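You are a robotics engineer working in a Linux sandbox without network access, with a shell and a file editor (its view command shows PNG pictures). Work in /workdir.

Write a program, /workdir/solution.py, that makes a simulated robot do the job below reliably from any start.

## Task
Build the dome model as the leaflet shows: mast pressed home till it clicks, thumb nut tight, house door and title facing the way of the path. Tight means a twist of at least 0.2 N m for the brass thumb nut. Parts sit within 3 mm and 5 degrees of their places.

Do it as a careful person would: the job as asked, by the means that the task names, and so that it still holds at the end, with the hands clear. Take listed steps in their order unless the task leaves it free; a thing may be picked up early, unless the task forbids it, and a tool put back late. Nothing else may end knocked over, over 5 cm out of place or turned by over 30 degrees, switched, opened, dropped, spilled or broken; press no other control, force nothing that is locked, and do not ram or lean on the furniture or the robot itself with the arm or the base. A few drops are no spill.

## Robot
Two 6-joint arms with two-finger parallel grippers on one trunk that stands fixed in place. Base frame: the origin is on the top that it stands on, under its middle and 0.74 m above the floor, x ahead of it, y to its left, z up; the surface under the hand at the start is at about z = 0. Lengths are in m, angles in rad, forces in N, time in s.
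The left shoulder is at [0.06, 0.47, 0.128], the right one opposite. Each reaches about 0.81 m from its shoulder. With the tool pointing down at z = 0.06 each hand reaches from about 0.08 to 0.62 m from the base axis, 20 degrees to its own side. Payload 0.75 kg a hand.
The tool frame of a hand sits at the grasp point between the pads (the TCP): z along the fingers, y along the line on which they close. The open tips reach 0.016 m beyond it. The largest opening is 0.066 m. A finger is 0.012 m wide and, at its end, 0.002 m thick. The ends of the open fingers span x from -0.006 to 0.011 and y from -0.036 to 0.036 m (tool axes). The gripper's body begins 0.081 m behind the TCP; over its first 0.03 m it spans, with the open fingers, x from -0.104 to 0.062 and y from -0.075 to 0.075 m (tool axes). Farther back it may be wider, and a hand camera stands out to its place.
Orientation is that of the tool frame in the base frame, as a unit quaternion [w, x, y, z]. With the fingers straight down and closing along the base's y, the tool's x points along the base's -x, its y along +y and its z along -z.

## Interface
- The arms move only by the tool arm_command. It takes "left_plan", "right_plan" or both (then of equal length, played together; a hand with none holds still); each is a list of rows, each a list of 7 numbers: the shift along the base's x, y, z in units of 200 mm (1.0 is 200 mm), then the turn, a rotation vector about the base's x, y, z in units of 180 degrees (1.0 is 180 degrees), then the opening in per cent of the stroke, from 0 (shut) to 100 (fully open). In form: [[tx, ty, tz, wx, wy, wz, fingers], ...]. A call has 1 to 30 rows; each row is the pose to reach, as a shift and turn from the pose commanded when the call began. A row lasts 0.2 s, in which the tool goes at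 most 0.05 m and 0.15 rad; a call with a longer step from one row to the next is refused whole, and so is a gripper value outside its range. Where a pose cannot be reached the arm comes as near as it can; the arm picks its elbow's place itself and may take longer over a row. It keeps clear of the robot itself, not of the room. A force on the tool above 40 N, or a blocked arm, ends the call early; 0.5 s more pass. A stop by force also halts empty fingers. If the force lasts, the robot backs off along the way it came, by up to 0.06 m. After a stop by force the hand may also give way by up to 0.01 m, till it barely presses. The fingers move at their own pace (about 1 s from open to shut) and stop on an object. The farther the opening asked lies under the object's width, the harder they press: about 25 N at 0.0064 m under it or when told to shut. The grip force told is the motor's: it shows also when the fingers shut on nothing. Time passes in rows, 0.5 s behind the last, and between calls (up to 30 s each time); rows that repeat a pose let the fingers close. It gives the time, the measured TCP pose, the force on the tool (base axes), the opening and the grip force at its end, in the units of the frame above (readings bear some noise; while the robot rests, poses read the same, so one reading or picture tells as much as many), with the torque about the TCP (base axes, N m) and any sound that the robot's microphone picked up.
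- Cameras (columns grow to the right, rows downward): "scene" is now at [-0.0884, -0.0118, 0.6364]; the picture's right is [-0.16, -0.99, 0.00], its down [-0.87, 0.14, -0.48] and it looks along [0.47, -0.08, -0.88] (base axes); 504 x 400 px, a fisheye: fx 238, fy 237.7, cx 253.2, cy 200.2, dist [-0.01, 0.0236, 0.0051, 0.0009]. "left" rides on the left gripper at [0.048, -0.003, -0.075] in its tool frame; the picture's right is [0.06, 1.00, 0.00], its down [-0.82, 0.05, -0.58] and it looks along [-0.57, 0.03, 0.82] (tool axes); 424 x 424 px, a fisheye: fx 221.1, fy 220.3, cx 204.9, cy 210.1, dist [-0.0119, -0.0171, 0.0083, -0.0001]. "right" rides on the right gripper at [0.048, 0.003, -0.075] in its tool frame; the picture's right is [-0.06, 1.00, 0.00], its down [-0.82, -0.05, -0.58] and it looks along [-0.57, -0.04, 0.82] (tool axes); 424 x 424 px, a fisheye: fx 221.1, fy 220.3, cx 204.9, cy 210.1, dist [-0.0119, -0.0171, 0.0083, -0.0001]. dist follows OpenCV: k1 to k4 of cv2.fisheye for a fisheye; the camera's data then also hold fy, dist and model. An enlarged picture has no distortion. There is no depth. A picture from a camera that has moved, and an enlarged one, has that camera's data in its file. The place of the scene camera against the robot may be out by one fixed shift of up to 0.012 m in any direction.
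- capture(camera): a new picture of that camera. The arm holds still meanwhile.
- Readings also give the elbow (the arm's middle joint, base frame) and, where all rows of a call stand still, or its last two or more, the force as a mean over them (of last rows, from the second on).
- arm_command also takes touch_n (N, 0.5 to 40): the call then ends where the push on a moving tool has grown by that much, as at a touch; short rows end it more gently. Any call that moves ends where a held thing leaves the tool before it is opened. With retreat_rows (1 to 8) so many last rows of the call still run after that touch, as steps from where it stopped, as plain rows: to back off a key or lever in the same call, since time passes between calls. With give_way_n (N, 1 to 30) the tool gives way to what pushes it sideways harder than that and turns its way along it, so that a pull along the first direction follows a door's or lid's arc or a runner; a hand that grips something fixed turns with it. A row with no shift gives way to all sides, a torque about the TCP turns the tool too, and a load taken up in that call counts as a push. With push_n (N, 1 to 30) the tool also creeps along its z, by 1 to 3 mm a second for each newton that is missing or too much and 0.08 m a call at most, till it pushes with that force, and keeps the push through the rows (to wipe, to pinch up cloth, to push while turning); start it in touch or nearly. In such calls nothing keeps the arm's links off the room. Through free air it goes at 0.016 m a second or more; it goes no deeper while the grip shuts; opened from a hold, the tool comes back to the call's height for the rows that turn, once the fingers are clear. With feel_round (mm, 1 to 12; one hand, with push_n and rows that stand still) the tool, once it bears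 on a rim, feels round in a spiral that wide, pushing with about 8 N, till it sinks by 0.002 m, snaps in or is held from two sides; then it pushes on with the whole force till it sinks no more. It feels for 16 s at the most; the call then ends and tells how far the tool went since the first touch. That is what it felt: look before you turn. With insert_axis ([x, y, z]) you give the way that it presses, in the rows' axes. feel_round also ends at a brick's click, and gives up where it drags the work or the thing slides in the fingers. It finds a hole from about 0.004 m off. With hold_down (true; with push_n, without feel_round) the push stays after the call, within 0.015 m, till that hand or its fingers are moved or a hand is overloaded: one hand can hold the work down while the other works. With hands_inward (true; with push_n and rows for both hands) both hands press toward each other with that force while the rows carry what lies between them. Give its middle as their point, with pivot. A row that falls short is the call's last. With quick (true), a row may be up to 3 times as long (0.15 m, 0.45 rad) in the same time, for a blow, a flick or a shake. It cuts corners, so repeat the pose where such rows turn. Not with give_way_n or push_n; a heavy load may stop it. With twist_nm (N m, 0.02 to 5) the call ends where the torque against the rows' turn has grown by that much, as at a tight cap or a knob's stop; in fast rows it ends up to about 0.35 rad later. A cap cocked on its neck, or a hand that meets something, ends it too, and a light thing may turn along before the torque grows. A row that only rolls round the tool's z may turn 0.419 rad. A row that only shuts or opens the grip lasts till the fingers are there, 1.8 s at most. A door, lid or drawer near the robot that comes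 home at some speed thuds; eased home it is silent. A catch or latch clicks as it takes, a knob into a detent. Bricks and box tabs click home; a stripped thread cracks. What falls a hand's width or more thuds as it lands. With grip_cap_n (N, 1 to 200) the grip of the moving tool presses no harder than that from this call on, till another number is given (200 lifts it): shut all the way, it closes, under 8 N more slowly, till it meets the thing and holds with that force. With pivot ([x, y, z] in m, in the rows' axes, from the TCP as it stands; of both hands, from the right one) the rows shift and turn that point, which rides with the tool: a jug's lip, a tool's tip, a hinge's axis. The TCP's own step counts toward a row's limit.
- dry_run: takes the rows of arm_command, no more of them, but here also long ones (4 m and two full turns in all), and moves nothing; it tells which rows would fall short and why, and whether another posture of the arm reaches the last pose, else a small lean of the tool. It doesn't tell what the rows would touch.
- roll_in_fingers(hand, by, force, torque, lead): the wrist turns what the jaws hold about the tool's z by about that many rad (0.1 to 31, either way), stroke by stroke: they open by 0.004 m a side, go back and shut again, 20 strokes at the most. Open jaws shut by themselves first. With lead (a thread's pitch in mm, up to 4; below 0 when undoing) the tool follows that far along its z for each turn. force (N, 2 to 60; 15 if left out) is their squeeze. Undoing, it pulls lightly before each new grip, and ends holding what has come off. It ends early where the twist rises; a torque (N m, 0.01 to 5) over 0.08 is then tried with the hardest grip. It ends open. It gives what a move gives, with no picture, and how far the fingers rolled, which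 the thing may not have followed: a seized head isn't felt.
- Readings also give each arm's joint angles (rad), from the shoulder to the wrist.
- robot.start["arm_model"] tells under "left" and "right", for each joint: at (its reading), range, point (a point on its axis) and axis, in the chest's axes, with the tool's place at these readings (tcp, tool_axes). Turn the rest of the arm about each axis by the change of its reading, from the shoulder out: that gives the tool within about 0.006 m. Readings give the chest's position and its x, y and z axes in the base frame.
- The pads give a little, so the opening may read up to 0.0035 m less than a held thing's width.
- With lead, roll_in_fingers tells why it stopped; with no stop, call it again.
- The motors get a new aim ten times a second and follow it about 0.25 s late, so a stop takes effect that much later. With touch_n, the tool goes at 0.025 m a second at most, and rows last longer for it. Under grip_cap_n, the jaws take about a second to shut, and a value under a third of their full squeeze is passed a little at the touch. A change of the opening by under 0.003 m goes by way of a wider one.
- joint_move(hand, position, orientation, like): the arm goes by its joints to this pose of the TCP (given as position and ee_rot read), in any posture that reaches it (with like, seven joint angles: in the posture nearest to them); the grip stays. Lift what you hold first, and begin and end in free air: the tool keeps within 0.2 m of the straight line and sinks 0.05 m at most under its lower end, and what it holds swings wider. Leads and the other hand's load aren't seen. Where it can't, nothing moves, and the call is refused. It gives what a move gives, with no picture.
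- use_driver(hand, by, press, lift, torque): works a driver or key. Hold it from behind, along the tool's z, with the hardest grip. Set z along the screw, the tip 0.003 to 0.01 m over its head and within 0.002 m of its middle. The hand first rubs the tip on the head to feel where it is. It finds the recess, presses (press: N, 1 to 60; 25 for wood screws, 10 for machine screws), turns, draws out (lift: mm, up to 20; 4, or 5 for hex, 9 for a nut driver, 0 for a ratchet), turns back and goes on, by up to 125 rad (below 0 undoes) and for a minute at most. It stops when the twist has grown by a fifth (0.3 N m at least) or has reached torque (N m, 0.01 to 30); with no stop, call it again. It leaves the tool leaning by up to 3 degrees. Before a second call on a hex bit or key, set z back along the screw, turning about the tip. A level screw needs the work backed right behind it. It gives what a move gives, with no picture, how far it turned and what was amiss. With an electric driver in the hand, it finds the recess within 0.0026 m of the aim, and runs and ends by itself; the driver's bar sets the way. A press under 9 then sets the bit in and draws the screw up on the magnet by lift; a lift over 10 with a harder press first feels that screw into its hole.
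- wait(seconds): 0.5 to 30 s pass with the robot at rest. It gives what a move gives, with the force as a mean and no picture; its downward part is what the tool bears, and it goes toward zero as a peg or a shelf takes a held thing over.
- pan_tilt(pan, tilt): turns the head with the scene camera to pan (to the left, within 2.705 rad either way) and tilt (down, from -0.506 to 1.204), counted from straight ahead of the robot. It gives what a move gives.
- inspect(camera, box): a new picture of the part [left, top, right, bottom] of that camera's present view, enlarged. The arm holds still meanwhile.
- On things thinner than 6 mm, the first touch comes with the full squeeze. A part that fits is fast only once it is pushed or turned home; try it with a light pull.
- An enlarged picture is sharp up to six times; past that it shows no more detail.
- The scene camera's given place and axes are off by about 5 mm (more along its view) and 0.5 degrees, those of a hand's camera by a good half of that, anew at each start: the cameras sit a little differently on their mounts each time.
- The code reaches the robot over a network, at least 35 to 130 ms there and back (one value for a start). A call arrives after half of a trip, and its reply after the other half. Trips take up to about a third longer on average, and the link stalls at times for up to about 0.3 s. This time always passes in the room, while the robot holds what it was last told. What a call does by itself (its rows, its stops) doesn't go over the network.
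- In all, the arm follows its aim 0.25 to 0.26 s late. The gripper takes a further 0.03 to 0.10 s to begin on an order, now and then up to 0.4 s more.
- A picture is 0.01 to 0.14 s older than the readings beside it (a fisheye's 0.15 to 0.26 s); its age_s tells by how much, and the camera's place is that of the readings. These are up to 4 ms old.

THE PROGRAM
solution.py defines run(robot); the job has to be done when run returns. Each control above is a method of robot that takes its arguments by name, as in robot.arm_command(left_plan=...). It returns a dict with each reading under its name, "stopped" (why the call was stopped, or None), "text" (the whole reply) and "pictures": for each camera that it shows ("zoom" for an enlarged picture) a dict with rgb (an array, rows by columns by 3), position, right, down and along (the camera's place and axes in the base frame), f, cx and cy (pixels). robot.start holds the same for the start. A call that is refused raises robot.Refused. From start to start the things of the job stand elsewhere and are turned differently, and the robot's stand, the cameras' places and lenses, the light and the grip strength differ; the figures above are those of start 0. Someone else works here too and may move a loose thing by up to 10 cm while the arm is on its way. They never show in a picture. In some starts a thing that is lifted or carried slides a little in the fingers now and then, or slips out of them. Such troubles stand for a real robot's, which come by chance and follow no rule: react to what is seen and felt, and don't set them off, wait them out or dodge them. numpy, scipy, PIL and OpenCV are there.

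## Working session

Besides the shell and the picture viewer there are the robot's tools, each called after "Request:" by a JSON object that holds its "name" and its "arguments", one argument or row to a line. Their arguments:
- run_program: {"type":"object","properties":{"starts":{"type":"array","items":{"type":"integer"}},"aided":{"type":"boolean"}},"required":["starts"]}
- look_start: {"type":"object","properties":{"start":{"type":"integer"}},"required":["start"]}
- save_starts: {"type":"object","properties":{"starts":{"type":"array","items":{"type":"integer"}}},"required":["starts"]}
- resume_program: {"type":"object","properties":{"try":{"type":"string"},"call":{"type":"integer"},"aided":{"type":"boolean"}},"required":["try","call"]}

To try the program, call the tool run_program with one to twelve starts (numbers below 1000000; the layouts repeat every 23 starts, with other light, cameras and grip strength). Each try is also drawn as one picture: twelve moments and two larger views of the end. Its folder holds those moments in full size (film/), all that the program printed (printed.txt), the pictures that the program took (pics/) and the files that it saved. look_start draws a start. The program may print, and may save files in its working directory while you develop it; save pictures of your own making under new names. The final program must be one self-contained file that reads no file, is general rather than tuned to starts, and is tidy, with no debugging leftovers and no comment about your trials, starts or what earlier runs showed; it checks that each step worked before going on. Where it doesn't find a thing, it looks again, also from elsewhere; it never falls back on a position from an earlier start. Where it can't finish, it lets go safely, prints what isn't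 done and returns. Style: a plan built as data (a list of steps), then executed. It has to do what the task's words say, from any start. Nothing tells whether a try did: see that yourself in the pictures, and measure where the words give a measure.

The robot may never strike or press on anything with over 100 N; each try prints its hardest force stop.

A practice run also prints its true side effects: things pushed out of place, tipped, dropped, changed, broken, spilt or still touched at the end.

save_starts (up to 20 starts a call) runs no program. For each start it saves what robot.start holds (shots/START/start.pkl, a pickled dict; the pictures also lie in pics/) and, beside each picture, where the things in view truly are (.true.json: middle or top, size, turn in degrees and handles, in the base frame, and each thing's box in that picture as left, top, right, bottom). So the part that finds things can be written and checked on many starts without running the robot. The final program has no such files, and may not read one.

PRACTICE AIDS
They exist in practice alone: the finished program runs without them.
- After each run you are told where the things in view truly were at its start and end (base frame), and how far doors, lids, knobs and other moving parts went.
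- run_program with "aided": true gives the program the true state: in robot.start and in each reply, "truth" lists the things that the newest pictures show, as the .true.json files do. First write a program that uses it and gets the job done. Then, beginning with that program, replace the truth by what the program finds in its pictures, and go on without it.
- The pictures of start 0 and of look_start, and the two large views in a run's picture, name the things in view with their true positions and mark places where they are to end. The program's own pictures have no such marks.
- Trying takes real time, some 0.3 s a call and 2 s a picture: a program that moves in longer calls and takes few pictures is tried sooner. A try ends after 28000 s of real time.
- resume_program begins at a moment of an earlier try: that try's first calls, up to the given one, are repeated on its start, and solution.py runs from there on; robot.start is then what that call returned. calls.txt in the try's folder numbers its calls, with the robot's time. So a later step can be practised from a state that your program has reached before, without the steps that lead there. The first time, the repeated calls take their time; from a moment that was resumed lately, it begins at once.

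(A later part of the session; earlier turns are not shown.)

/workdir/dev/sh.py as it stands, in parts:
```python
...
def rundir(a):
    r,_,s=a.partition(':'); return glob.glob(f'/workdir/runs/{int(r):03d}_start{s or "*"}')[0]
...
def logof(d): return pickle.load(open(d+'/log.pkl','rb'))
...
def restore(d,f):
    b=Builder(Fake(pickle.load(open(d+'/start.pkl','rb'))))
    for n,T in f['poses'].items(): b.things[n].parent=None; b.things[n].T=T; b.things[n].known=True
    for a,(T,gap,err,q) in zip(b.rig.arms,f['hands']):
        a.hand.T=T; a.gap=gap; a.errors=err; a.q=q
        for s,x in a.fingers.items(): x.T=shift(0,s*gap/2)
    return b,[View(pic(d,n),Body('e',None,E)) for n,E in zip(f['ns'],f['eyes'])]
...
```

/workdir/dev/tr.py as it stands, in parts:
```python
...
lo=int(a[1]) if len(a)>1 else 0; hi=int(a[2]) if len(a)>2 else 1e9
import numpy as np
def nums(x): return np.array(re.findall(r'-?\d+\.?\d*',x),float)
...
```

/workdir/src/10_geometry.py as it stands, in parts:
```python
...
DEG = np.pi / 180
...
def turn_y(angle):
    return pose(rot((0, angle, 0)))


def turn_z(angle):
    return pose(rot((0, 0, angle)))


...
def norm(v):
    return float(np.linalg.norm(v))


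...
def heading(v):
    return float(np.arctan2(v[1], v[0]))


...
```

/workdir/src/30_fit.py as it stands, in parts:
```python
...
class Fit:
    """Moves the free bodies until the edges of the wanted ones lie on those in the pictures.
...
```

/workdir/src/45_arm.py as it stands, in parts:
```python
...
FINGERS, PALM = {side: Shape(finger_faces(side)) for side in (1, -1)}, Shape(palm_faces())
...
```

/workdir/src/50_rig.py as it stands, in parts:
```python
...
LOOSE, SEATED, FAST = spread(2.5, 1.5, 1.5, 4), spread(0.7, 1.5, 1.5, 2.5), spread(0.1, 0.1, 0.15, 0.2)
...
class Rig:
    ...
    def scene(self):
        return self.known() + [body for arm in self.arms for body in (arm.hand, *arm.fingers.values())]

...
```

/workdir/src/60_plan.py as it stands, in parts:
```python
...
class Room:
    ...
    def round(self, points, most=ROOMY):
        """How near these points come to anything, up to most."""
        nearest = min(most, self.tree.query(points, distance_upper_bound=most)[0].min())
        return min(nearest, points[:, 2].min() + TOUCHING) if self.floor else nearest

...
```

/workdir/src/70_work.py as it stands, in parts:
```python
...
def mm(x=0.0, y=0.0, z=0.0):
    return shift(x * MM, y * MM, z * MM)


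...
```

View /workdir/v/a.png

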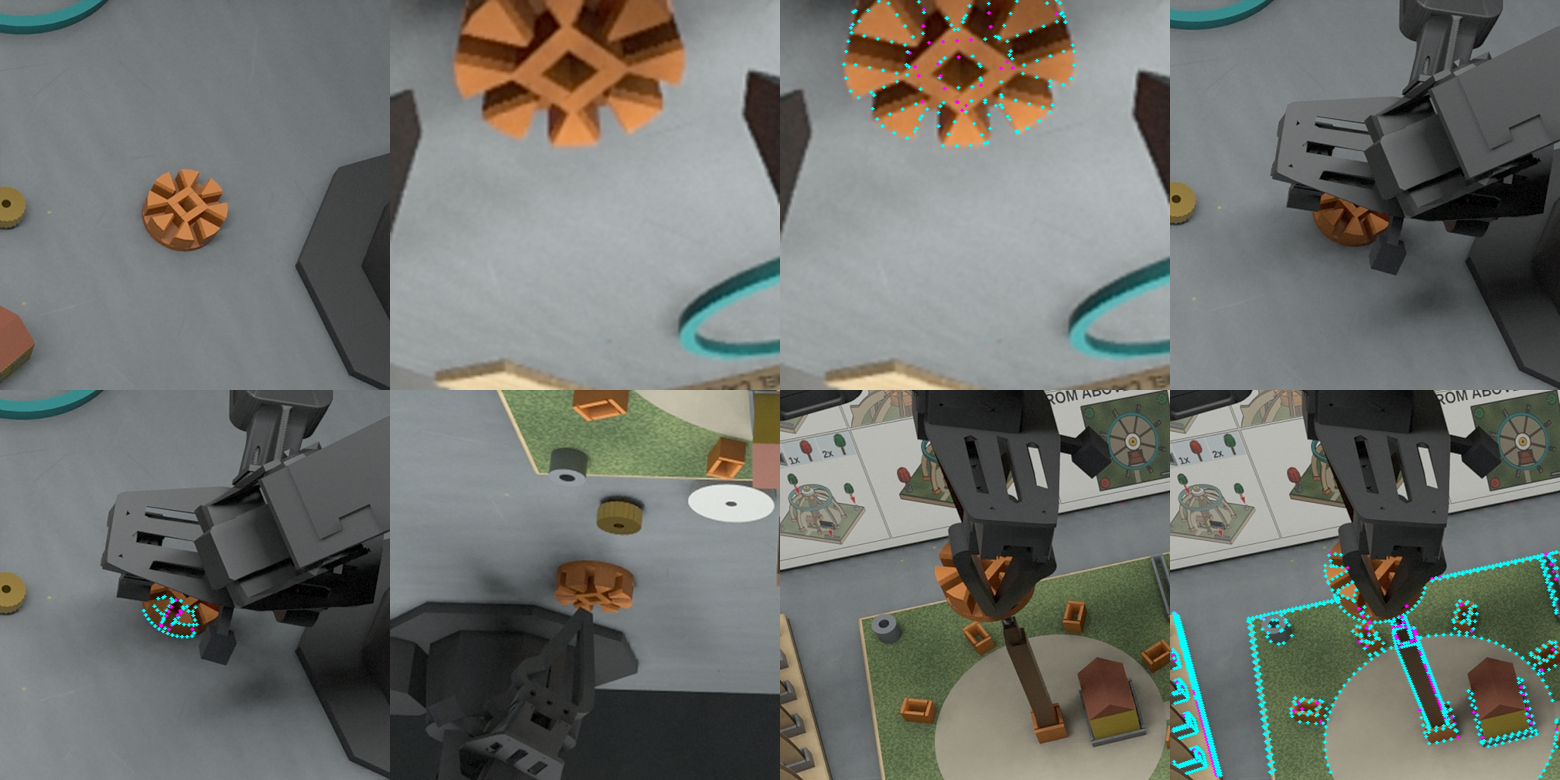

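```bash
cd /workdir/dev && cat > t16.py <<'E'
from sh import *
def merit(b,vs,P,T):
    P.T=T; f=Fit(vs,[P],{P:FAST},[x for x in b.rig.scene() if not(x.shape is PALM and any(norm(x.at-v.eye.at)<.1 for v in vs[:1]))],(4,)); return int(2*f.hit.sum()-len(f.hit))
name=sys.argv[1]
for run in sys.argv[2:]:
  for d in sorted(glob.glob(f'/workdir/runs/{int(run):03d}_start*')):
    L,F,_=logof(d); out=d[-7:]; k=0
    for f in F:
        if f['wanted'][0]!=name or len(f['ns'])<2: continue
        par=f['parents'][name][0]
        if par in('mast','board'): continue
        k+=1
        if k>7: break
        b,vs=restore(d,f); P=b.things[name]; T=P.T
        tw=turn_z(45*DEG) if name=='hub' else mm(z=34)@turn_y(np.pi)
        a,c=merit(b,vs,P,T),merit(b,vs,P,T@tw)
        tr=[t for m,_,_,r in L if m==f['ns'][1] for t in r['truth'] if name in t['name']]
        e=(np.degrees(heading(T[:,0]))-tr[0]['yaw']+20)%90-20 if tr and name=='hub' else np.nan
        out+=f" {'H' if par and 'hand' in par else ''}{a-c:+d}"+('(WRONG)' if abs(e)>22 else '')
    print(out)
E
time python t16.py hub 30 27; python t16.py title 30
```

```text
start27 +45 +82 H+59 H+36 H+64 H+79 H+64
start28 -62(WRONG) -55(WRONG) H-24(WRONG) H-32(WRONG) H-31(WRONG) H-42(WRONG) H-29(WRONG)
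start29 +26 +38 H+34 H+26 H+55
start30 +52 +35 H+53 H+38 H+40
start31 -7 +15 H+20 H-12 H+33
start40 +88 +93 H+22 H+38 H+27
start43 +87 +46 H+91 H+108 H+54
start46 +62 +78 H+120 H+107 H+58
start57 +71 +37 H+37 H+52 H+51
start59 +49 +51 H+27 H+38 H+36
start61 +68 +95 H+0 H+37 H+31
start64 +99 +92 H+47 H+32 H+28
start26 +58 +4(WRONG) -5 +64 +65 H+29 H+39
start27 +58 +52 H+60 H+53 H+59
start28 +57 +99 H+45 H+37 H+20
start29 +16 +59 H+47 H+52 H+72
start30 +40 +25 H+17 H+37 H+28 H+26 H+38
start31 -3 +25 H+12 H+23 H+28
start33 +9 +4 H+7 H+9 H+42
start37 -10 +3 +42 +47 H+50 H+48 H+25
start39 +60 +33 H+43 H+36 H+55
start40 +63 +106 H+14 H+40 H+48
start43 +41 +34 H+29 H+27 H+38 H+44 H+30
start45 +51 +66 H+42 H+46 H+14
start27 +45 +52 H+58 H+10 H+25 +12 +4
start28
start29 +50 +30 H-1 H+0 H-3 +0 +3
start30 +49 +23 H+26 H+73 H+34 +50 +39
start31 +49 +127 H+120 H+122 H+187 +76 +87
start40 +35 +17 H+43 H+72 H+49 +85 +58
start43 +22 +22 H+4 H+2 H+1 +4 -6
start46 +50 +41 H+23 H+22 H+42 +65 +133
start57 +33 +59 H+1 H+13 H+28
start59 +67 +62 H+29 H+40 H+75 +80 +53
start61 +28 +40 H+35 H+65 H+33 +45 +47
start64 +23 +42 H+25 H+25 H+21 +14 +76
real	0m44.599s
user	0m43.085s
sys	0m1.267s
```

```bash
cd /workdir/dev && sed -i "s/^import numpy as np/import numpy as np; cr=[]/" tr.py && for s in 43 57 61 40 46 64 29; do python tr.py 30:$s | grep -E " nut |==" | sed -E 's/ L[0-9.]+T?//g; s/ C[0-9]+>[-0-9.\/]+//g' | cut -c1-1500; done
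```

```text
== 030_start43
908 nut 1.1 r0r0 shut25.8 lower(0.3,z6.8,0.5d) N6.7(h0.6,25) N6.6(h0.6,25) W0.10:2 N6.1(h2.6,22) shut25.6 N6.1(h0.5,25) W0.00:0,0,11,7,7,9,12,8,9 N5.2(h1.6,26) shut25.6 N5.2(h1.3,26) W0.05:0,0,9,2,4,5,4 N4.5(h1.8,26) shut25.6 N4.4(h0.9,26) W0.07:7 N3.5(h1.4,24) shut26.0 N3.6(h1.0,24) W0.06:5 N2.7(h1.5,23) shut26.0 N2.7(h0.3,23) W0.10:2 N1.9(h1.4,25) shut26.0 N1.9(h0.3,25) W0.04:7,3,6,6,5,3,6,6,5 N1.0(h0.5,25) shut25.8 N1.2(h1.3,19) W0.07:5,11,18,20,19,25,33,28,21 N0.4(h0.8,23) shut25.8 N0.3(h0.7,23) W0.08:0,0,37,5,26,41,49 check(0.4,z0.5,0.7d)
== 030_start57
827 nut 0.83 r0r0 shut25.7 lower(0.2,z6.7,0.3d) N6.8(h0.3,27) N6.7(h0.3,27) W0.08:2 N6.4(h1.6,25) shut25.7 N6.3(h1.5,25) W0.04:7 N5.4(h0.6,24) shut25.7 N5.4(h0.5,24) W0.06:6 N4.5(h0.9,24) shut25.7 N4.4(h0.2,24) W0.08:4 N3.6(h0.7,23) shut25.7 N3.5(h0.7,23) W0.09:3 N2.7(h1.1,22) shut25.7 N2.6(h0.9,22) W0.06:6 N1.7(h0.1,22) shut25.7 N1.6(h1.3,22) W0.07:8 N0.9(h0.8,22) shut25.7 N0.8(h0.6,22) W0.06:10,19,23,23,24,15,19,3,40 N0.2(h5.3,21) shut25.7 N0.0(h0.8,21) |1061 stopped in row 5 (right hand): the held thing left the tool; the commanded pose is now the measured one |1061 TROUBLE the right arm was stopped: stopped in row 5 (right hand): the held thing left the tool; the commanded pose is now the measured one F1068!(0.44) {board 0.94/0.77}
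1076 nut 1.19 r1r0 shut25.7 N-0.3(h0.8,18) N0.4(h1.6,18) shut25.7 N0.3(h1.2,18) W0.02:0,18,13,33,26,20,12,25,36 check(0.4,z0.3,0.6d)
== 030_start61
828 nut 5.83 r20r20@5 r0r0 shut25.9 lower(1.5,z0.0,0.3d) check(1.9,z-0.3,0.4d)
880 nut 1.56 r0r0 shut25.6 lower(0.3,z6.6,0.2d) N6.6(h0.1,26) N6.5(h0.1,26) W0.08:4 N6.1(h1.2,25) shut25.9 N6.0(h1.8,25) W0.07:7 N5.2(h0.6,23) shut25.9 N5.1(h1.5,26) W0.08:3 N4.2(h0.3,28) shut25.9 N4.2(h0.4,24) W0.04:7 N3.5(h1.1,24) shut25.9 N3.5(h1.8,25) W0.08:4 N2.8(h1.0,26) shut25.9 N2.7(h0.6,20) W0.08:5 N1.8(h0.3,22) shut25.9 N1.9(h0.2,22) W0.06:6 N1.0(h0.4,24) shut25.9 N1.0(h0.6,24) W0.10:0,0,3,3,6,13,4,20,8 N0.4(h4.2,24) shut26.6 N0.4(h0.2,21) W0.09:0,0,19,16,12,10,19 N0.3(h1.6,23) shut26.3 N0.4(h0.6,23) W0.03:0,0,0,20,11,21,28,14 N0.3(h1.6,26) shut25.9 N0.4(h0.4,21) |1204 stopped in row 5 (right hand): the held thing left the tool; the commanded pose is now the measured one |1204 TROUBLE the right arm was stopped: stopped in row 5 (right hand): the held thing left the tool; the commanded pose is now the measured one
1219 nut 1.16 r1r0 shut26.3 N0.2(h0.4,21) N0.1(h0.4,21) shut25.9 N0.3(h0.4,21) W0.08:15,9,19,11,6,16,0,26,32 check(0.4,z0.2,0.9d)
== 030_start40
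759 nut 7.67 r30r30@8 l0l0 shut26.3 lower(0.9,z5.8,0.8d) check(1.4,z-0.2,0.8d) |804 TROUBLE no clear way for the right arm
822 nut 0.78 l0l0 shut25.8 lower(0.4,z6.6,0.0d) N6.5(h0.3,26) N6.4(h0.4,26) W0.10:0 N5.7(h1.8,24) shut26.0 N5.8(h0.9,25) W0.04:4 N5.0(h2.4,25) shut25.8 N5.2(h0.7,26) W0.03:7 N4.3(h1.9,26) shut26.0 N4.1(h1.5,26) W0.08:4 N3.2(h1.4,26) shut25.8 N3.5(h0.4,26) W0.05:6 N2.5(h1.6,27) shut25.8 N2.8(h0.3,22) W0.07:2 N1.8(h1.6,21) shut26.0 N1.9(h1.3,21) W0.06:6 N1.0(h1.0,22) shut25.8 N0.9(h0.8,22) |1045 heard: pop |1046 heard: snap W0.03:13,13,21,19,8,5,31,14,18 N0.3(h6.4,22) shut26.3 N0.5(h0.6,22) W0.03:0,0,2,21,11,18,29,13 check(0.6,z0.5,0.5d)
== 030_start46
810 nut 1.0 r0r0 shut26.5 lower(0.1,z6.6,0.5d) N6.6(h0.2,25) N6.5(h0.1,25) W0.10:2 N6.0(h1.4,24) shut26.4 F889(0.55) N6.0(h0.5,26) W0.06:3 N5.2(h1.1,26) shut26.1 F905(0.56) N5.3(h1.4,26) W0.07:3 N4.4(h0.4,28) shut25.9 F938(0.56) N4.4(h0.2,25) W0.05:4 N3.6(h1.6,25) shut25.9 N3.5(h1.8,25) W0.00:0,0,9,7,11,8,5,11 N2.8(h1.4,26) shut26.1 F988(0.58) N2.7(h0.3,23) W0.06:4 N1.9(h1.7,23) shut26.2 N2.0(h1.9,23) W0.02:4,4,9,10,5,5,7,4,5 N1.2(h0.5,24) shut26.1 N1.3(h0.4,24) W0.08:0,5,1,10,12,13,13,0,0 N0.7(h3.3,24) shut26.5 F1074(0.59) N0.6(h0.4,20) W0.10:10,12,17,12,2,14,14,13,11 N0.7(h2.4,22) shut26.2 F1116(0.58) N0.6(h0.3,21) W0.05:21,18,12,14,23,15,10,22,22 N0.6(h1.9,23) shut25.9 F1144(0.58) N0.7(h0.4,22) W0.03:0,0,24,20,20,29,14 N0.6(h1.8,23) shut26.3 N0.6(h0.6,24) W0.10:0,0,18,7,5 N0.6(h2.8,24) shut26.3 F1189(0.57) N0.6(h0.5,20) W0.04:0,0,21,16,14,23,22,22 N0.6(h3.6,22) shut26.4 N0.6(h0.4,21) W0.05:0,0,27,21,13,21,25 check(0.2,z0.7,0.6d)
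== 030_start64
757 nut inf  |757 TROUBLE no grasp takes the nut to its place
767 nut inf 
767 nut 1.57 r0r0
767 nut inf 
769 nut 6.42 r0r0@4 l0l0
769 nut 0.87 r0r0
769 nut 1.39 r0r0
771 nut 6.25 r0r0@4 l0l0
771 nut 0.84 r0r0
771 nut 1.25 r0r0
771 nut 0.84 r0r0 |771 slides [(np.float64(2.1), 'board', array([-17.1, -16.8, -0. ]), 'left'), (np.float64(2.5), 'board', array([-22.9, -22.4, -0. ]), 'left'), (np.float64(2.8), 'board', array([16.8, -17.1, 0. ]), 'right') shut20.1 G24 |809 TROUBLE no grasp takes the nut to its place
819 nut inf 
819 nut 1.28 r0r0
819 nut inf 
823 nut 6.56 r0r0@4 l0l0
823 nut 1.15 r0r0
823 nut inf 
827 nut 6.3 r0r0@4 l0l0 |827 slides [(np.float64(2.5), 'board', array([16.8, -17.2, 0. ]), 'right'), (np.float64(2.8), 'board', array([22.3, -22.9, 0. ]), 'right'), (np.float64(7.8), 'board', array([-16.8, 17.2, -0. ]), 'left')] shut20.1 G24 |865 TROUBLE no grasp takes the nut to its place
875 nut inf 
875 nut inf 
877 nut 6.63 r0r0@4 l0l0
877 nut inf 
879 nut 6.32 r0r0@4 l0l0
881 nut 6.23 r0r0@3 l0l0 |881 slides [(np.float64(7.9), 'board', array([-16.7, 17.2, -0. ]), 'left'), (np.float64(7.9), 'board', array([-22.3, 22.9, -0. ]), 'left'), (np.float64(8.3), 'board', array([-27.9, 28.7, -0.1]), 'left')] shut19.7 shut25.8 lower(1.3,z-1.1,0.3d) check(1.5,z-0.8,0.5d)
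973 nut 1.36 l0l0 shut25.8 lower(0.3,z6.4,0.2d) N6.5(h0.9,26) N6.4(h0.9,26) W0.09:3 N6.0(h2.0,26) shut25.8 N5.9(h1.7,26) W0.07:4 N5.0(h2.3,25) shut25.8 N5.3(h1.4,26) W0.14:0,0,5,1,4,9,4 N4.4(h1.2,27) shut25.8 N4.5(h0.2,27) W0.03:0,0,9,8,5,7,10 N3.5(h2.0,27) shut25.8 N3.6(h0.2,24) W0.05:6 N2.7(h0.9,26) shut25.8 N2.6(h0.9,22) W0.02:8 N1.7(h1.8,25) shut25.8 N1.8(h0.1,21) W0.04:7 N1.0(h1.4,25) shut25.8 N1.1(h0.4,22) W0.05:3,10,14,17,20,16,11,12,6 N0.3(h3.3,24) shut25.8 N0.4(h0.4,20) W0.07:0,0,7,19,28,31,3 N0.2(h2.7,20) shut26.5 N0.3(h0.3,21) W0.11:1 N0.2(h3.9,22) shut26.5 N0.4(h0.1,21) W0.06:0,0,11,27,24,5,5 N0.2(h3.3,21) shut26.5 N0.3(h0.5,20) W0.04:0,0,11,23,20,5,28 check(0.3,z0.3,0.8d)
== 030_start29
740 nut inf  |740 TROUBLE no grasp takes the nut to its place
750 nut inf 
750 nut inf 
750 nut inf 
767 nut 4.95 r10r10@2 l0l0
767 nut inf 
767 nut inf 
767 nut inf 
785 nut 4.61 r10r10@2 l0l0
785 nut inf 
785 nut inf 
785 nut inf  |785 slides [(np.float64(6.2), 'board', array([-18.5, 15.3, -0. ]), 'left'), (np.float64(6.2), 'board', array([-24.6, 20.4, -0. ]), 'left'), (np.float64(inf), 'board', array([18.5, -15.3, 0. ]), 'right')] shut19.9 shut26.0 lower(0.4,z-0.1,0.3d) check(0.4,z-0.0,0.8d)
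894 nut 1.23 l0l0 shut26.0 lower(0.4,z6.9,0.3d) N6.9(h0.4,29) N6.9(h0.5,29) W0.07:1 N6.6(h2.3,28) shut25.5 N6.9(h0.9,26) W0.03:6 N6.0(h0.8,29) shut25.8 N6.0(h0.9,30) W0.05:7 N5.1(h1.1,31) shut25.8 N5.2(h0.1,25) W0.04:8 N4.1(h0.1,24) shut25.8 N4.3(h1.7,24) W0.04:6 N3.4(h1.5,25) shut25.5 N3.6(h0.2,25) W0.03:7 N2.7(h0.2,26) shut26.0 N2.7(h0.2,22) W0.07:6 N1.8(h0.3,24) shut26.0 N1.8(h0.7,24) W0.09:5 N0.8(h1.9,25) shut25.8 N0.9(h0.7,20) W0.07:5,4,16,17,23,25,24,6,33 N0.6(h4.3,24) shut26.3 N0.8(h0.3,21) W0.03:0,0,34,31,8,39,39 check(0.1,z0.7,0.7d)
```

```bash
cd /workdir/dev && cat lg.py; python lg.py 30:57 1005 1066 right | cut -c1-170
```

```text
"""lg.py RUN:START from to side: joint log"""
import pickle,sys,glob,numpy as np
np.set_printoptions(precision=2,suppress=True,linewidth=200)
r,s=sys.argv[1].split(':'); d=glob.glob(f'/workdir/runs/{int(r):03d}_start{s}')[0]; log=pickle.load(open(d+'/log.pkl','rb'))[0]; side=sys.argv[4]
for n,name,k,rep in log:
    if int(sys.argv[2])<=n<=int(sys.argv[3]) and 'left_position' in rep:
        p=k.get(side+'_plan'); print(n,name[:5],len(p) if p else '',np.array(p[-1])*[200,200,200,180,180,180,1] if p else '',np.array(rep[side+'_joint angles'])[[0,1,3,4,5,6]],np.array(rep[side+'_position'])*1000,rep[side+'_wrist_force'],rep[side+'_finger_gap'])
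1005 arm_c 5 [ -0.    -0.    -0.05   1.16  -0.19 -17.15   0.  ] [ 1.01  0.4   1.19 -0.07  1.54 -0.5 ] [321.7 -75.9 176. ] [2.3, 3.2, 0.5] 0.0257
1006 arm_c 5 [ -0.    -0.    -0.05   1.16  -0.19 -17.15   0.  ] [ 1.01  0.4   1.19 -0.07  1.54 -0.2 ] [322.3 -75.6 176.1] [1.4, -0.1, -0.1] 0.0257
1007 arm_c 5 [ -0.    -0.    -0.05   1.16  -0.19 -17.15   0.  ] [ 1.01  0.4   1.19 -0.07  1.54  0.1 ] [322.6 -75.8 176.1] [3.2, 4.2, 0.2] 0.0257
1008 arm_c 5 [ -0.    -0.    -0.05   1.16  -0.19 -17.15   0.  ] [ 1.01  0.4   1.19 -0.07  1.54  0.4 ] [322.8 -76.4 176.1] [1.5, 0.3, 0.2] 0.0257
1009 arm_c 5 [ -0.    -0.    -0.05   1.16  -0.19 -17.15   0.  ] [ 1.01  0.4   1.19 -0.07  1.54  0.7 ] [322.9 -76.7 176. ] [2.3, 3.0, -0.3] 0.0257
1010 arm_c 5 [ -0.    -0.    -0.05   1.16  -0.19 -17.15   0.  ] [ 1.01  0.4   1.19 -0.07  1.54  1.  ] [322.9 -77.  175.9] [3.1, 2.9, 0.3] 0.0257
1011 arm_c 5 [ -0.    -0.    -0.05   1.16  -0.19 -17.15   0.  ] [ 1.01  0.4   1.19 -0.07  1.55  1.3 ] [322.7 -77.3 175.8] [2.6, 0.6, 0.3] 0.0257
1012 arm_c 5 [ -0.    -0.    -0.05   1.16  -0.19 -17.15   0.  ] [ 1.01  0.4   1.19 -0.07  1.55  1.59] [322.4 -77.3 175.8] [1.8, 0.5, -0.1] 0.0257
1013 arm_c 5 [-0.   -0.   -0.02  0.46 -0.08 -6.86  0.  ] [ 1.01  0.4   1.19 -0.07  1.55  1.71] [322.1 -77.3 175.8] [3.1, 3.3, 1.5] 0.0257
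1014 arm_c 5 [-0.   -0.   -0.02  0.46 -0.08 -6.86  0.  ] [ 1.01  0.4   1.19 -0.07  1.55  1.83] [321.6 -77.2 175.8] [-0.3, -2.7, -0.6] 0.0257
1015 arm_c 5 [-0.   -0.   -0.02  0.46 -0.08 -6.86  0.  ] [ 1.01  0.4   1.19 -0.07  1.55  1.95] [320.7 -75.7 175.8] [2.8, 1.1, 0.3] 0.0261
1016 arm_c 5 [-0.   -0.   -0.02  0.46 -0.08 -6.86  0.  ] [ 1.02  0.4   1.19 -0.06  1.54  2.08] [320.4 -74.4 175.8] [2.8, 5.4, -0.1] 0.0257
1017 arm_c 5 [-0.   -0.   -0.02  0.46 -0.08 -6.86  0.  ] [ 1.02  0.4   1.19 -0.06  1.54  2.19] [320.3 -74.  175.9] [2.2, 4.0, 0.5] 0.0254
1018 arm_c 5 [-0.   -0.   -0.02  0.46 -0.08 -6.86  0.  ] [ 1.02  0.4   1.19 -0.06  1.54  2.32] [320.1 -73.4 175.7] [2.4, 5.0, -0.1] 0.025
1019 arm_c 5 [ -0.    -0.    -0.05   1.16  -0.19 -17.15   0.  ] [ 1.02  0.4   1.19 -0.07  1.54  2.61] [321.4 -74.4 175.9] [4.6, 6.1, 0.8] 0.025
1020 arm_c 3 [ 0.    0.    0.    0.    0.    0.   60.61] [ 1.02  0.4   1.19 -0.07  1.55  2.62] [319.  -74.8 175.8] [0.5, 2.2, -0.1] 0.0398
1021 arm_c 11 [  0.     0.     0.   -10.55   1.72 156.28  60.61] [ 1.02  0.4   1.19 -0.06  1.55 -0.1 ] [318.7 -74.8 175.8] [2.7, 3.5, 1.0] 0.0398
1022 arm_c 11 [  0.     0.     0.   -10.55   1.72 156.28  60.61] [ 1.02  0.4   1.19 -0.06  1.55 -2.84] [318.4 -76.3 175.8] [1.0, 1.9, 0.1] 0.0398
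1023 arm_c 5 [  0.     0.     0.     0.96  -0.16 -14.29  60.61] [ 1.02  0.4   1.19 -0.06  1.55 -2.6 ] [319.  -75.5 175.9] [2.3, 2.8, 1.0] 0.0398
1027 arm_c 8 [ 0.77  1.2  46.03  1.22 -0.75 -0.02 60.61] [ 1.02  0.4   1.04 -0.06  1.69 -2.6 ] [318.7 -74.7 220.8] [-4.4, -4.8, -3.6] 0.0398
1031 arm_c 4 [  2.1   -5.6  -11.45  -1.44   1.34   0.52  60.61] [ 1.01  0.4   1.06 -0.06  1.68 -2.62] [320.9 -77.8 215.2] [2.0, 3.4, 1.9] 0.0398
1035 arm_c 9 [ -0.33  -2.77 -17.06   0.     0.     0.    60.61] [ 0.99  0.4   1.14 -0.06  1.61 -2.62] [326.1 -83.8 191. ] [6.1, 6.3, 2.0] 0.0398
1036 arm_c 10 [-5.49  3.39  4.21  0.    0.    0.   60.61] [ 1.01  0.4   1.12 -0.06  1.63 -2.61] [320.4 -79.5 196.4] [4.9, 6.5, 2.7] 0.0398
1037 arm_c 1 [ 0.05 -0.39 -3.   -0.    0.    0.   60.61] [ 1.01  0.4   1.14 -0.06  1.62 -2.61] [320.  -80.2 191.5] [4.6, 7.2, 1.6] 0.0398
1038 arm_c 1 [ 0.22 -0.14 -3.   -0.    0.    0.   60.61] [ 1.01  0.4   1.15 -0.06  1.6  -2.61] [319.6 -80.2 187.6] [3.8, 7.1, 2.7] 0.0398
1039 arm_c 1 [ 0.31 -0.14 -3.   -0.    0.    0.   60.61] [ 1.01  0.4   1.16 -0.06  1.59 -2.61] [319.6 -80.4 185. ] [5.0, 7.5, 2.4] 0.0398
1040 arm_c 1 [ 0.3  -0.05 -3.   -0.    0.    0.   60.61] [ 1.01  0.4   1.17 -0.06  1.59 -2.61] [319.9 -80.1 184. ] [4.9, 6.7, 1.5] 0.0398
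1041 arm_c 1 [ 0.2  -0.22 -3.   -0.    0.    0.   60.61] [ 1.01  0.4   1.18 -0.06  1.58 -2.61] [319.8 -80.1 180.2] [4.2, 7.4, 1.3] 0.0398
1042 arm_c 1 [ 0.22 -0.21 -3.   -0.    0.    0.   60.61] [ 1.01  0.4   1.19 -0.06  1.57 -2.61] [319.8 -80.4 177.6] [3.7, 6.6, 2.0] 0.0398
1043 arm_c 1 [ 0.2  -0.09 -2.4  -0.    0.    0.   60.61] [ 1.01  0.4   1.2  -0.06  1.56 -2.61] [319.6 -80.3 175. ] [3.9, 5.7, 2.1] 0.0398
1044 arm_c 3 [0. 0. 0. 0. 0. 0. 0.] [ 1.    0.4   1.2  -0.06  1.56 -2.61] [319.9 -81.3 175.1] [3.5, 3.1, 0.3] 0.0257
1048 arm_c 5 [ -0.    -0.    -0.05   0.98  -0.24 -17.16   0.  ] [ 1.01  0.39  1.2  -0.06  1.56 -2.32] [319.8 -80.6 175.2] [2.7, 4.8, 0.7] 0.0261
1049 arm_c 5 [-0.   -0.   -0.02  0.39 -0.1  -6.86  0.  ] [ 1.01  0.39  1.2  -0.06  1.56 -2.2 ] [319.6 -80.5 175.2] [3.9, 4.9, 1.9] 0.0257
1050 arm_c 5 [-0.   -0.   -0.02  0.39 -0.1  -6.86  0.  ] [ 1.01  0.39  1.2  -0.06  1.55 -2.08] [319.4 -80.2 175.2] [2.8, 4.0, -0.7] 0.0257
1051 arm_c 5 [-0.   -0.   -0.02  0.39 -0.1  -6.86  0.  ] [ 1.01  0.39  1.2  -0.06  1.55 -1.96] [319.1 -80.  175. ] [2.7, 3.7, 0.2] 0.0261
1052 arm_c 5 [-0.   -0.   -0.02  0.39 -0.1  -6.86  0.  ] [ 1.01  0.39  1.2  -0.05  1.55 -1.84] [318.7 -79.5 175. ] [3.1, 4.4, -0.1] 0.0261
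1053 arm_c 5 [-0.   -0.   -0.02  0.39 -0.1  -6.86  0.  ] [ 1.01  0.39  1.2  -0.05  1.55 -1.71] [317.4 -78.6 175.2] [1.6, 3.4, 0.7] 0.0257
1054 arm_c 5 [ -0.    -0.    -0.05   0.98  -0.24 -17.16   0.  ] [ 1.01  0.39  1.2  -0.05  1.54 -1.42] [317.  -76.8 175.3] [4.8, 8.7, 0.2] 0.0261
1055 arm_c 5 [-0.   -0.   -0.02  0.39 -0.1  -6.86  0.  ] [ 1.01  0.39  1.2  -0.05  1.54 -1.3 ] [317.4 -76.6 175.4] [2.3, 3.1, 0.1] 0.0261
1056 arm_c 5 [-0.   -0.   -0.02  0.39 -0.1  -6.86  0.  ] [ 1.01  0.39  1.2  -0.06  1.54 -1.18] [318.4 -77.5 175.3] [1.8, 4.8, 0.6] 0.0257
1057 arm_c 5 [ -0.    -0.    -0.05   0.98  -0.24 -17.16   0.  ] [ 1.01  0.39  1.2  -0.05  1.54 -0.88] [317.9 -77.2 175.4] [4.7, 7.1, 0.6] 0.0261
1058 arm_c 5 [-0.   -0.   -0.02  0.39 -0.1  -6.86  0.  ] [ 1.01  0.39  1.2  -0.06  1.54 -0.76] [318.4 -77.  175.4] [3.8, 6.8, 0.3] 0.0257
1059 arm_c 5 [-0.   -0.   -0.02  0.39 -0.1  -6.86  0.  ] [ 1.01  0.39  1.2  -0.06  1.54 -0.64] [318.8 -77.4 175.5] [3.3, 4.8, -0.9] 0.0254
1060 arm_c 5 [-0.   -0.   -0.02  0.39 -0.1  -6.86  0.  ] [ 1.01  0.39  1.2  -0.06  1.54 -0.51] [319.8 -77.1 175.7] [3.7, 6.4, -0.7] 0.025
1061 arm_c 5 [ -0.    -0.    -0.05   0.98  -0.24 -17.16   0.  ] [ 1.01  0.39  1.2  -0.05  1.53 -0.21] [319.3 -75.2 175.9] [1.2, 2.5, 0.7] 0.0
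1062 arm_c 3 [ 0.    0.    0.    0.    0.    0.   21.21] [ 1.01  0.39  1.2  -0.05  1.54 -0.21] [318.9 -76.3 175.7] [-1.8, -2.9, -1.6] 0.014
1063 arm_c 10 [ 0.13  0.11 57.01  1.21 -0.76 -0.02 21.21] [ 1.01  0.39  1.02 -0.06  1.7  -0.21] [319.1 -75.9 230.7] [-3.8, -6.3, -4.1] 0.014
1064 arm_c 11 [  38.05 -283.79   36.07   23.41    8.7    22.6   100.  ] [ 0.1  -0.07  1.58  0.43  1.76 -1.44] [ 361.  -358.1  271.8] [5.0, 1.6, 1.9] 0.0659
1065 arm_c 6 [-29.99 -49.17   0.37   8.61  -7.51   3.92 100.  ] [-0.15 -0.23  1.76  0.54  1.76 -1.79] [ 329.5 -408.1  274.3] [4.7, -0.1, 2.5] 0.0659
1066 joint   [-0.15 -0.22  1.76  0.54  1.76 -1.79] [ 329.9 -408.4  273.2] [1.2, -0.5, 2.3] 0.0659
```

```bash
cd /workdir/dev && for d in ../runs/02[2-7]_* ../runs/030_*; do echo -n "${d: -11}: "; grep -h "heard" $d/trace.txt | sed -E 's/\[([0-9]+) .*heard: /\1:/' | tr '\n' ' '; echo; done | cut -c1-150; python lg.py 30:40 1032 1052 left | cut -c1-170
```

```text
022_start11: 
/023_start6: 
024_start11: 
025_start11: 
/026_start1: 146:snap 
026_start12: 126:snap 
/026_start2: 126:snap 
/026_start4: 152:snap 
/026_start5: 147:snap 
/026_start7: 125:snap 948:pop 
/026_start8: 118:snap 
/026_start9: 117:snap 
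027_start26: 126:snap 
027_start27: 148:snap 
027_start28: 151:snap 
027_start29: 163:snap 
027_start30: 124:snap 993:pop 1002:snap 1106:pop 1107:snap 
027_start31: 124:snap 
027_start33: 128:snap 
027_start37: 127:snap 
027_start39: 154:snap 1106:pop 
027_start40: 132:snap 
027_start43: 158:pop 207:snap 
027_start45: 224:snap 
030_start27: 151:snap 
030_start28: 153:snap 
030_start29: 158:snap 
030_start30: 128:snap 
030_start31: 131:snap 
030_start40: 135:snap 1045:pop 1046:snap 
030_start43: 163:snap 
030_start46: 151:snap 
030_start57: 129:snap 
030_start59: 137:snap 
030_start61: 135:snap 
030_start64: 162:snap 
1032 arm_c 5 [ -0.     0.    -0.05  -0.31  -0.19 -17.18   0.  ] [1.13 0.47 1.06 0.02 1.65 1.1 ] [260.9  30.9 181.2] [0.1, 0.2, 0.0] 0.0258
1033 arm_c 5 [ -0.     0.    -0.05  -0.31  -0.19 -17.18   0.  ] [1.13 0.47 1.06 0.02 1.65 0.8 ] [260.8  31.1 181.1] [-1.6, 3.3, -0.6] 0.0258
1034 arm_c 5 [ -0.     0.    -0.05  -0.31  -0.19 -17.18   0.  ] [1.13 0.47 1.05 0.02 1.65 0.5 ] [260.9  31.2 181.1] [-0.6, 2.8, -0.1] 0.0258
1035 arm_c 5 [ -0.     0.    -0.05  -0.31  -0.19 -17.18   0.  ] [1.13 0.47 1.05 0.02 1.65 0.2 ] [261.1  31.4 181.1] [-2.0, 2.2, -0.2] 0.0258
1036 arm_c 5 [ -0.     0.    -0.05  -0.31  -0.19 -17.18   0.  ] [ 1.13  0.47  1.05  0.02  1.65 -0.09] [261.3  31.8 181.2] [-1.4, 2.0, -0.9] 0.0258
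1037 arm_c 5 [ -0.     0.    -0.05  -0.31  -0.19 -17.18   0.  ] [ 1.13  0.47  1.05  0.02  1.65 -0.39] [261.4  31.7 181.2] [-0.6, 1.7, -0.1] 0.0258
1038 arm_c 5 [ -0.     0.    -0.05  -0.31  -0.19 -17.18   0.  ] [ 1.13  0.47  1.05  0.02  1.65 -0.69] [261.7  31.8 181.2] [-0.3, 2.8, -0.2] 0.0258
1039 arm_c 5 [ -0.     0.    -0.05  -0.31  -0.19 -17.18   0.  ] [ 1.13  0.47  1.05  0.02  1.65 -1.  ] [261.8  31.5 181.1] [1.5, -2.0, 0.9] 0.0258
1040 arm_c 5 [ -0.     0.    -0.05  -0.31  -0.19 -17.18   0.  ] [ 1.13  0.47  1.06  0.02  1.65 -1.29] [261.5  31.1 181.3] [1.1, -1.8, 0.2] 0.0258
1041 arm_c 5 [-0.    0.   -0.02 -0.12 -0.08 -6.87  0.  ] [ 1.13  0.47  1.05  0.02  1.65 -1.41] [261.6  31.5 181.3] [-1.8, 4.0, -0.1] 0.0258
1042 arm_c 5 [-0.    0.   -0.02 -0.12 -0.08 -6.87  0.  ] [ 1.13  0.47  1.05  0.02  1.65 -1.53] [262.1  32.  181.1] [-1.0, 2.0, -0.4] 0.0258
1043 arm_c 5 [-0.    0.   -0.02 -0.12 -0.08 -6.87  0.  ] [ 1.13  0.47  1.05  0.02  1.65 -1.65] [262.7  31.9 181.1] [-0.9, 0.5, -0.8] 0.0258
1044 arm_c 5 [-0.    0.   -0.02 -0.12 -0.08 -6.87  0.  ] [ 1.13  0.47  1.05  0.01  1.65 -1.78] [264.2  31.9 181.2] [-0.3, 1.7, 0.1] 0.0258
1045 arm_c 5 [ -0.     0.    -0.05  -0.31  -0.19 -17.18   0.  ] [ 1.13  0.47  1.05  0.01  1.64 -2.08] [266.3  32.1 181.6] [0.0, 1.8, -0.2] 0.0246
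1046 arm_c 5 [ -0.     0.    -0.05  -0.31  -0.19 -17.18   0.  ] [ 1.13  0.47  1.05  0.01  1.64 -2.36] [265.3  31.2 181.1] [2.7, -4.6, 0.2] 0.0246
1047 arm_c 5 [-0.    0.   -0.02 -0.12 -0.08 -6.87  0.  ] [ 1.13  0.47  1.05  0.02  1.64 -2.49] [265.1  30.  181.1] [1.8, -2.2, 0.2] 0.0244
1048 arm_c 5 [-0.    0.   -0.02 -0.12 -0.08 -6.87  0.  ] [ 1.13  0.47  1.05  0.02  1.63 -2.61] [264.9  29.5 181. ] [4.8, -7.1, -0.7] 0.023
1049 arm_c 3 [ 0.    0.    0.    0.    0.    0.   60.61] [ 1.13  0.47  1.05  0.02  1.63 -2.61] [265.4  29.2 180.9] [1.2, -1.7, 0.2] 0.04
1050 arm_c 11 [  0.     0.     0.     2.82   1.74 156.33  60.61] [1.13 0.47 1.05 0.02 1.65 0.1 ] [261.9  32.7 180.8] [-1.2, 4.0, -3.1] 0.04
1051 arm_c 11 [  0.     0.     0.     2.82   1.74 156.33  60.61] [1.13 0.47 1.05 0.02 1.64 2.83] [261.9  30.9 181.1] [1.5, -1.3, -0.5] 0.04
1052 arm_c 5 [  0.     0.     0.    -0.26  -0.16 -14.32  60.61] [1.13 0.47 1.05 0.02 1.64 2.6 ] [262.4  30.6 181.1] [2.5, -5.7, 2.1] 0.04
```

```bash
cd /workdir/dev && cat > an24.py <<'E'
from sh import *
for a,lo,hi in (('27:39',1060,1200),('27:30',950,1150),('30:40',1010,1100),('26:7',900,1000)):
    L,F,_=logof(rundir(a)); print(a); last=None
    for n,nm,k,r in L:
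        if lo<=n<=hi:
            if r.get('heard'): print('  ',n,r['heard'])
            t={x['name'][:9]:x for x in r.get('truth') or [] if x['name'][:4] in('crow','clam','site')}
            if len(t)==3:
                s=' '.join(f"{k}{np.round((np.array(x['centre'])-np.array(t['site boar']['centre']))*1000,1)}/{x['tilt']:.1f}" for k,x in t.items() if k!='site boar')
                if s!=last: print('  ',n,s); last=s
E
python an24.py | cut -c1-150; python tr.py 27:43 110 215 | cut -c1-600; grep -E "^\[15[5-9] " ../runs/027_start43/trace.txt | cut -c1-200
```

```text
27:39
   1060 crown hub[   0.    0.  124.]/0.0 clamp dis[   0.    1.  137.]/0.0
   1068 crown hub[   0.    0.  124.]/0.0 clamp dis[   0.    0.  137.]/0.0
   1072 crown hub[   0.    0.  124.]/0.0 clamp dis[   0.    1.  137.]/0.0
   1101 crown hub[   0.    0.  124.]/0.0 clamp dis[   0.    0.  137.]/0.0
   1105 crown hub[ -1.   0. 124.]/0.0 clamp dis[   0.    0.  137.]/0.0
   1106 pop
   1106 crown hub[ -1.   0. 125.]/0.0 clamp dis[ -1.   0. 138.]/0.0
   1107 crown hub[ -2.   1. 125.]/1.0 clamp dis[ -2.   1. 138.]/1.0
   1108 crown hub[ -2.   2. 125.]/1.0 clamp dis[ -2.   2. 138.]/1.0
   1109 crown hub[ -2.   1. 125.]/1.0 clamp dis[ -2.   1. 139.]/1.0
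   1110 crown hub[ -2.   0. 125.]/1.0 clamp dis[ -2.   0. 138.]/1.0
   1117 crown hub[ -2.   1. 125.]/1.0 clamp dis[ -2.   2. 138.]/1.0
   1122 crown hub[ -2.   0. 125.]/1.0 clamp dis[ -2.   1. 139.]/1.0
   1123 crown hub[ -2.   1. 125.]/1.0 clamp dis[ -2.   1. 139.]/1.0
   1124 crown hub[ -2.   1. 125.]/1.0 clamp dis[ -2.   1. 138.]/1.0
   1127 crown hub[ -2.   0. 125.]/1.0 clamp dis[ -2.   1. 138.]/1.0
   1128 crown hub[ -2.   0. 125.]/1.0 clamp dis[ -2.   0. 138.]/1.0
   1129 crown hub[ -1.  -2. 125.]/1.0 clamp dis[ -1.  -2. 138.]/1.0
   1136 crown hub[ -2.   0. 125.]/1.0 clamp dis[ -2.   0. 138.]/1.0
   1140 crown hub[ -1.   0. 125.]/1.0 clamp dis[ -1.   1. 138.]/1.0
   1141 crown hub[ -1.   0. 125.]/1.0 clamp dis[ -1.   0. 138.]/1.0
   1142 crown hub[ -1.  -1. 125.]/1.0 clamp dis[ -1.  -1. 138.]/1.0
   1143 crown hub[ -2.   0. 125.]/1.0 clamp dis[ -2.   0. 138.]/1.0
   1144 crown hub[ -2.   0. 125.]/1.0 clamp dis[ -2.   1. 138.]/1.0
   1145 crown hub[ -1.   1. 125.]/0.0 clamp dis[ -1.   2. 138.]/0.0
   1146 crown hub[   0.    2.  125.]/1.0 clamp dis[   0.    3.  138.]/1.0
   1147 crown hub[   1.    2.  125.]/1.0 clamp dis[   1.    3.  138.]/1.0
   1148 crown hub[   3.    3.  125.]/2.0 clamp dis[   3.    4.  138.]/2.0
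   1149 crown hub[   3.    3.  125.]/2.0 clamp dis[   4.    3.  138.]/2.0
   1150 crown hub[   4.    3.  125.]/2.0 clamp dis[   4.    4.  138.]/2.0
   1151 crown hub[   0.    2.  125.]/1.0 clamp dis[   0.    2.  138.]/1.0
   1197 crown hub[   0.    2.  125.]/1.0 clamp dis[   0.    3.  138.]/1.0
27:30
   950 crown hub[  0.  -1. 124.]/0.0 clamp dis[  0.  -1. 137.]/0.0
   953 crown hub[   0.    0.  124.]/0.0 clamp dis[  0.  -1. 137.]/0.0
   957 crown hub[  0.  -1. 124.]/0.0 clamp dis[  0.  -1. 137.]/0.0
   958 crown hub[   0.    0.  124.]/0.0 clamp dis[  0.  -1. 137.]/0.0
   962 crown hub[  0.  -1. 124.]/0.0 clamp dis[  0.  -1. 137.]/0.0
   986 crown hub[   0.    0.  124.]/0.0 clamp dis[  0.  -1. 137.]/0.0
   990 crown hub[  0.  -1. 124.]/0.0 clamp dis[  0.  -1. 137.]/0.0
   992 crown hub[   0.    0.  124.]/0.0 clamp dis[  0.  -1. 137.]/0.0
   993 pop
   993 crown hub[ -1.   0. 124.]/0.0 clamp dis[ -1.   0. 137.]/0.0
   994 crown hub[   0.    0.  124.]/0.0 clamp dis[  0.  -1. 137.]/0.0
   1002 snap
   1006 crown hub[  0.  -1. 124.]/0.0 clamp dis[  0.  -1. 137.]/0.0
   1008 crown hub[   0.    0.  124.]/0.0 clamp dis[  0.  -1. 137.]/0.0
   1044 crown hub[   0.    0.  124.]/0.0 clamp dis[   0.    0.  137.]/0.0
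   1047 crown hub[   0.    0.  124.]/0.0 clamp dis[  0.  -1. 137.]/0.0
   1059 crown hub[   0.    0.  124.]/0.0 clamp dis[   0.    0.  137.]/0.0
   1060 crown hub[   0.    0.  124.]/0.0 clamp dis[  0.  -1. 137.]/0.0
   1061 crown hub[   0.    0.  124.]/0.0 clamp dis[   0.    0.  137.]/0.0
   1063 crown hub[   1.    0.  124.]/0.0 clamp dis[   1.    0.  137.]/0.0
   1069 crown hub[   1.    0.  124.]/0.0 clamp dis[  1.  -1. 137.]/0.0
   1071 crown hub[   1.    0.  124.]/0.0 clamp dis[   1.    0.  137.]/0.0
   1098 crown hub[  1.  -1. 124.]/0.0 clamp dis[  0.  -1. 137.]/0.0
   1099 crown hub[  0.  -1. 124.]/0.0 clamp dis[  0.  -1. 137.]/0.0
   1100 crown hub[   0.    0.  124.]/0.0 clamp dis[  0.  -1. 137.]/0.0
   1101 crown hub[   0.    0.  124.]/0.0 clamp dis[   0.    0.  137.]/0.0
   1106 pop
   1106 crown hub[   0.    0.  124.]/0.0 clamp dis[  0.  -1. 137.]/0.0
   1107 snap
   1107 crown hub[   0.    0.  124.]/0.0 clamp dis[   0.    0.  137.]/0.0
30:40
   1010 crown hub[   0.    0.  124.]/0.0 clamp dis[ -1.   0. 137.]/0.0
   1039 crown hub[  0.  -1. 124.]/0.0 clamp dis[ -1.   0. 137.]/0.0
   1040 crown hub[   0.    0.  124.]/0.0 clamp dis[ -1.   0. 137.]/0.0
   1045 pop
   1045 crown hub[ -1.   0. 124.]/0.0 clamp dis[ -2.   0. 137.]/0.0
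   1046 snap
   1046 crown hub[   0.    0.  124.]/0.0 clamp dis[   0.    0.  137.]/0.0
   1049 crown hub[   1.    0.  124.]/0.0 clamp dis[   0.    0.  137.]/0.0
26:7
   900 crown hub[   0.    0.  124.]/0.0 clamp dis[ -1.   1. 137.]/0.0
   905 crown hub[   0.    0.  124.]/0.0 clamp dis[   0.    1.  137.]/0.0
   939 crown hub[   0.    0.  124.]/0.0 clamp dis[ -1.   1. 137.]/0.0
   943 crown hub[   0.    0.  124.]/0.0 clamp dis[   0.    1.  137.]/0.0
   948 pop
   948 crown hub[ -1.   1. 125.]/1.0 clamp dis[ -1.   2. 138.]/1.0
   949 crown hub[   0.    1.  125.]/1.0 clamp dis[   0.    2.  138.]/1.0
   987 crown hub[   0.    1.  125.]/1.0 clamp dis[ -1.   2. 138.]/1.0
   988 crown hub[   0.    1.  125.]/1.0 clamp dis[   0.    2.  138.]/1.0
   992 crown hub[   1.    1.  125.]/1.0 clamp dis[   1.    2.  138.]/1.0
== 027_start43
 C16>-0.1/1.1 shut12.9 L0.7 L1.4 L0.9 L1.2 L1.3 L0.4 C19>1.2/1.0 lower(0.5,z0.7,0.3d) |157 TROUBLE the mast has not clicked |158 heard: pop
173 mast 0.15 l35l21 L1.3T L6.0 L2.3T L2.7 L1.8 L1.8 L1.8 L1.7 L2.9 C23>0.7/1.6 lower(0.6,z0.6,0.9d) |207 heard: snap check(0.1,z-0.0,0.1d)
[157 224s] TROUBLE the mast has not clicked
[158 227s]    >> arm_command heard: pop
[159 230s]    leg [ -4.4   5.  -15.7   1.3  -0.5  -0.6]
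```

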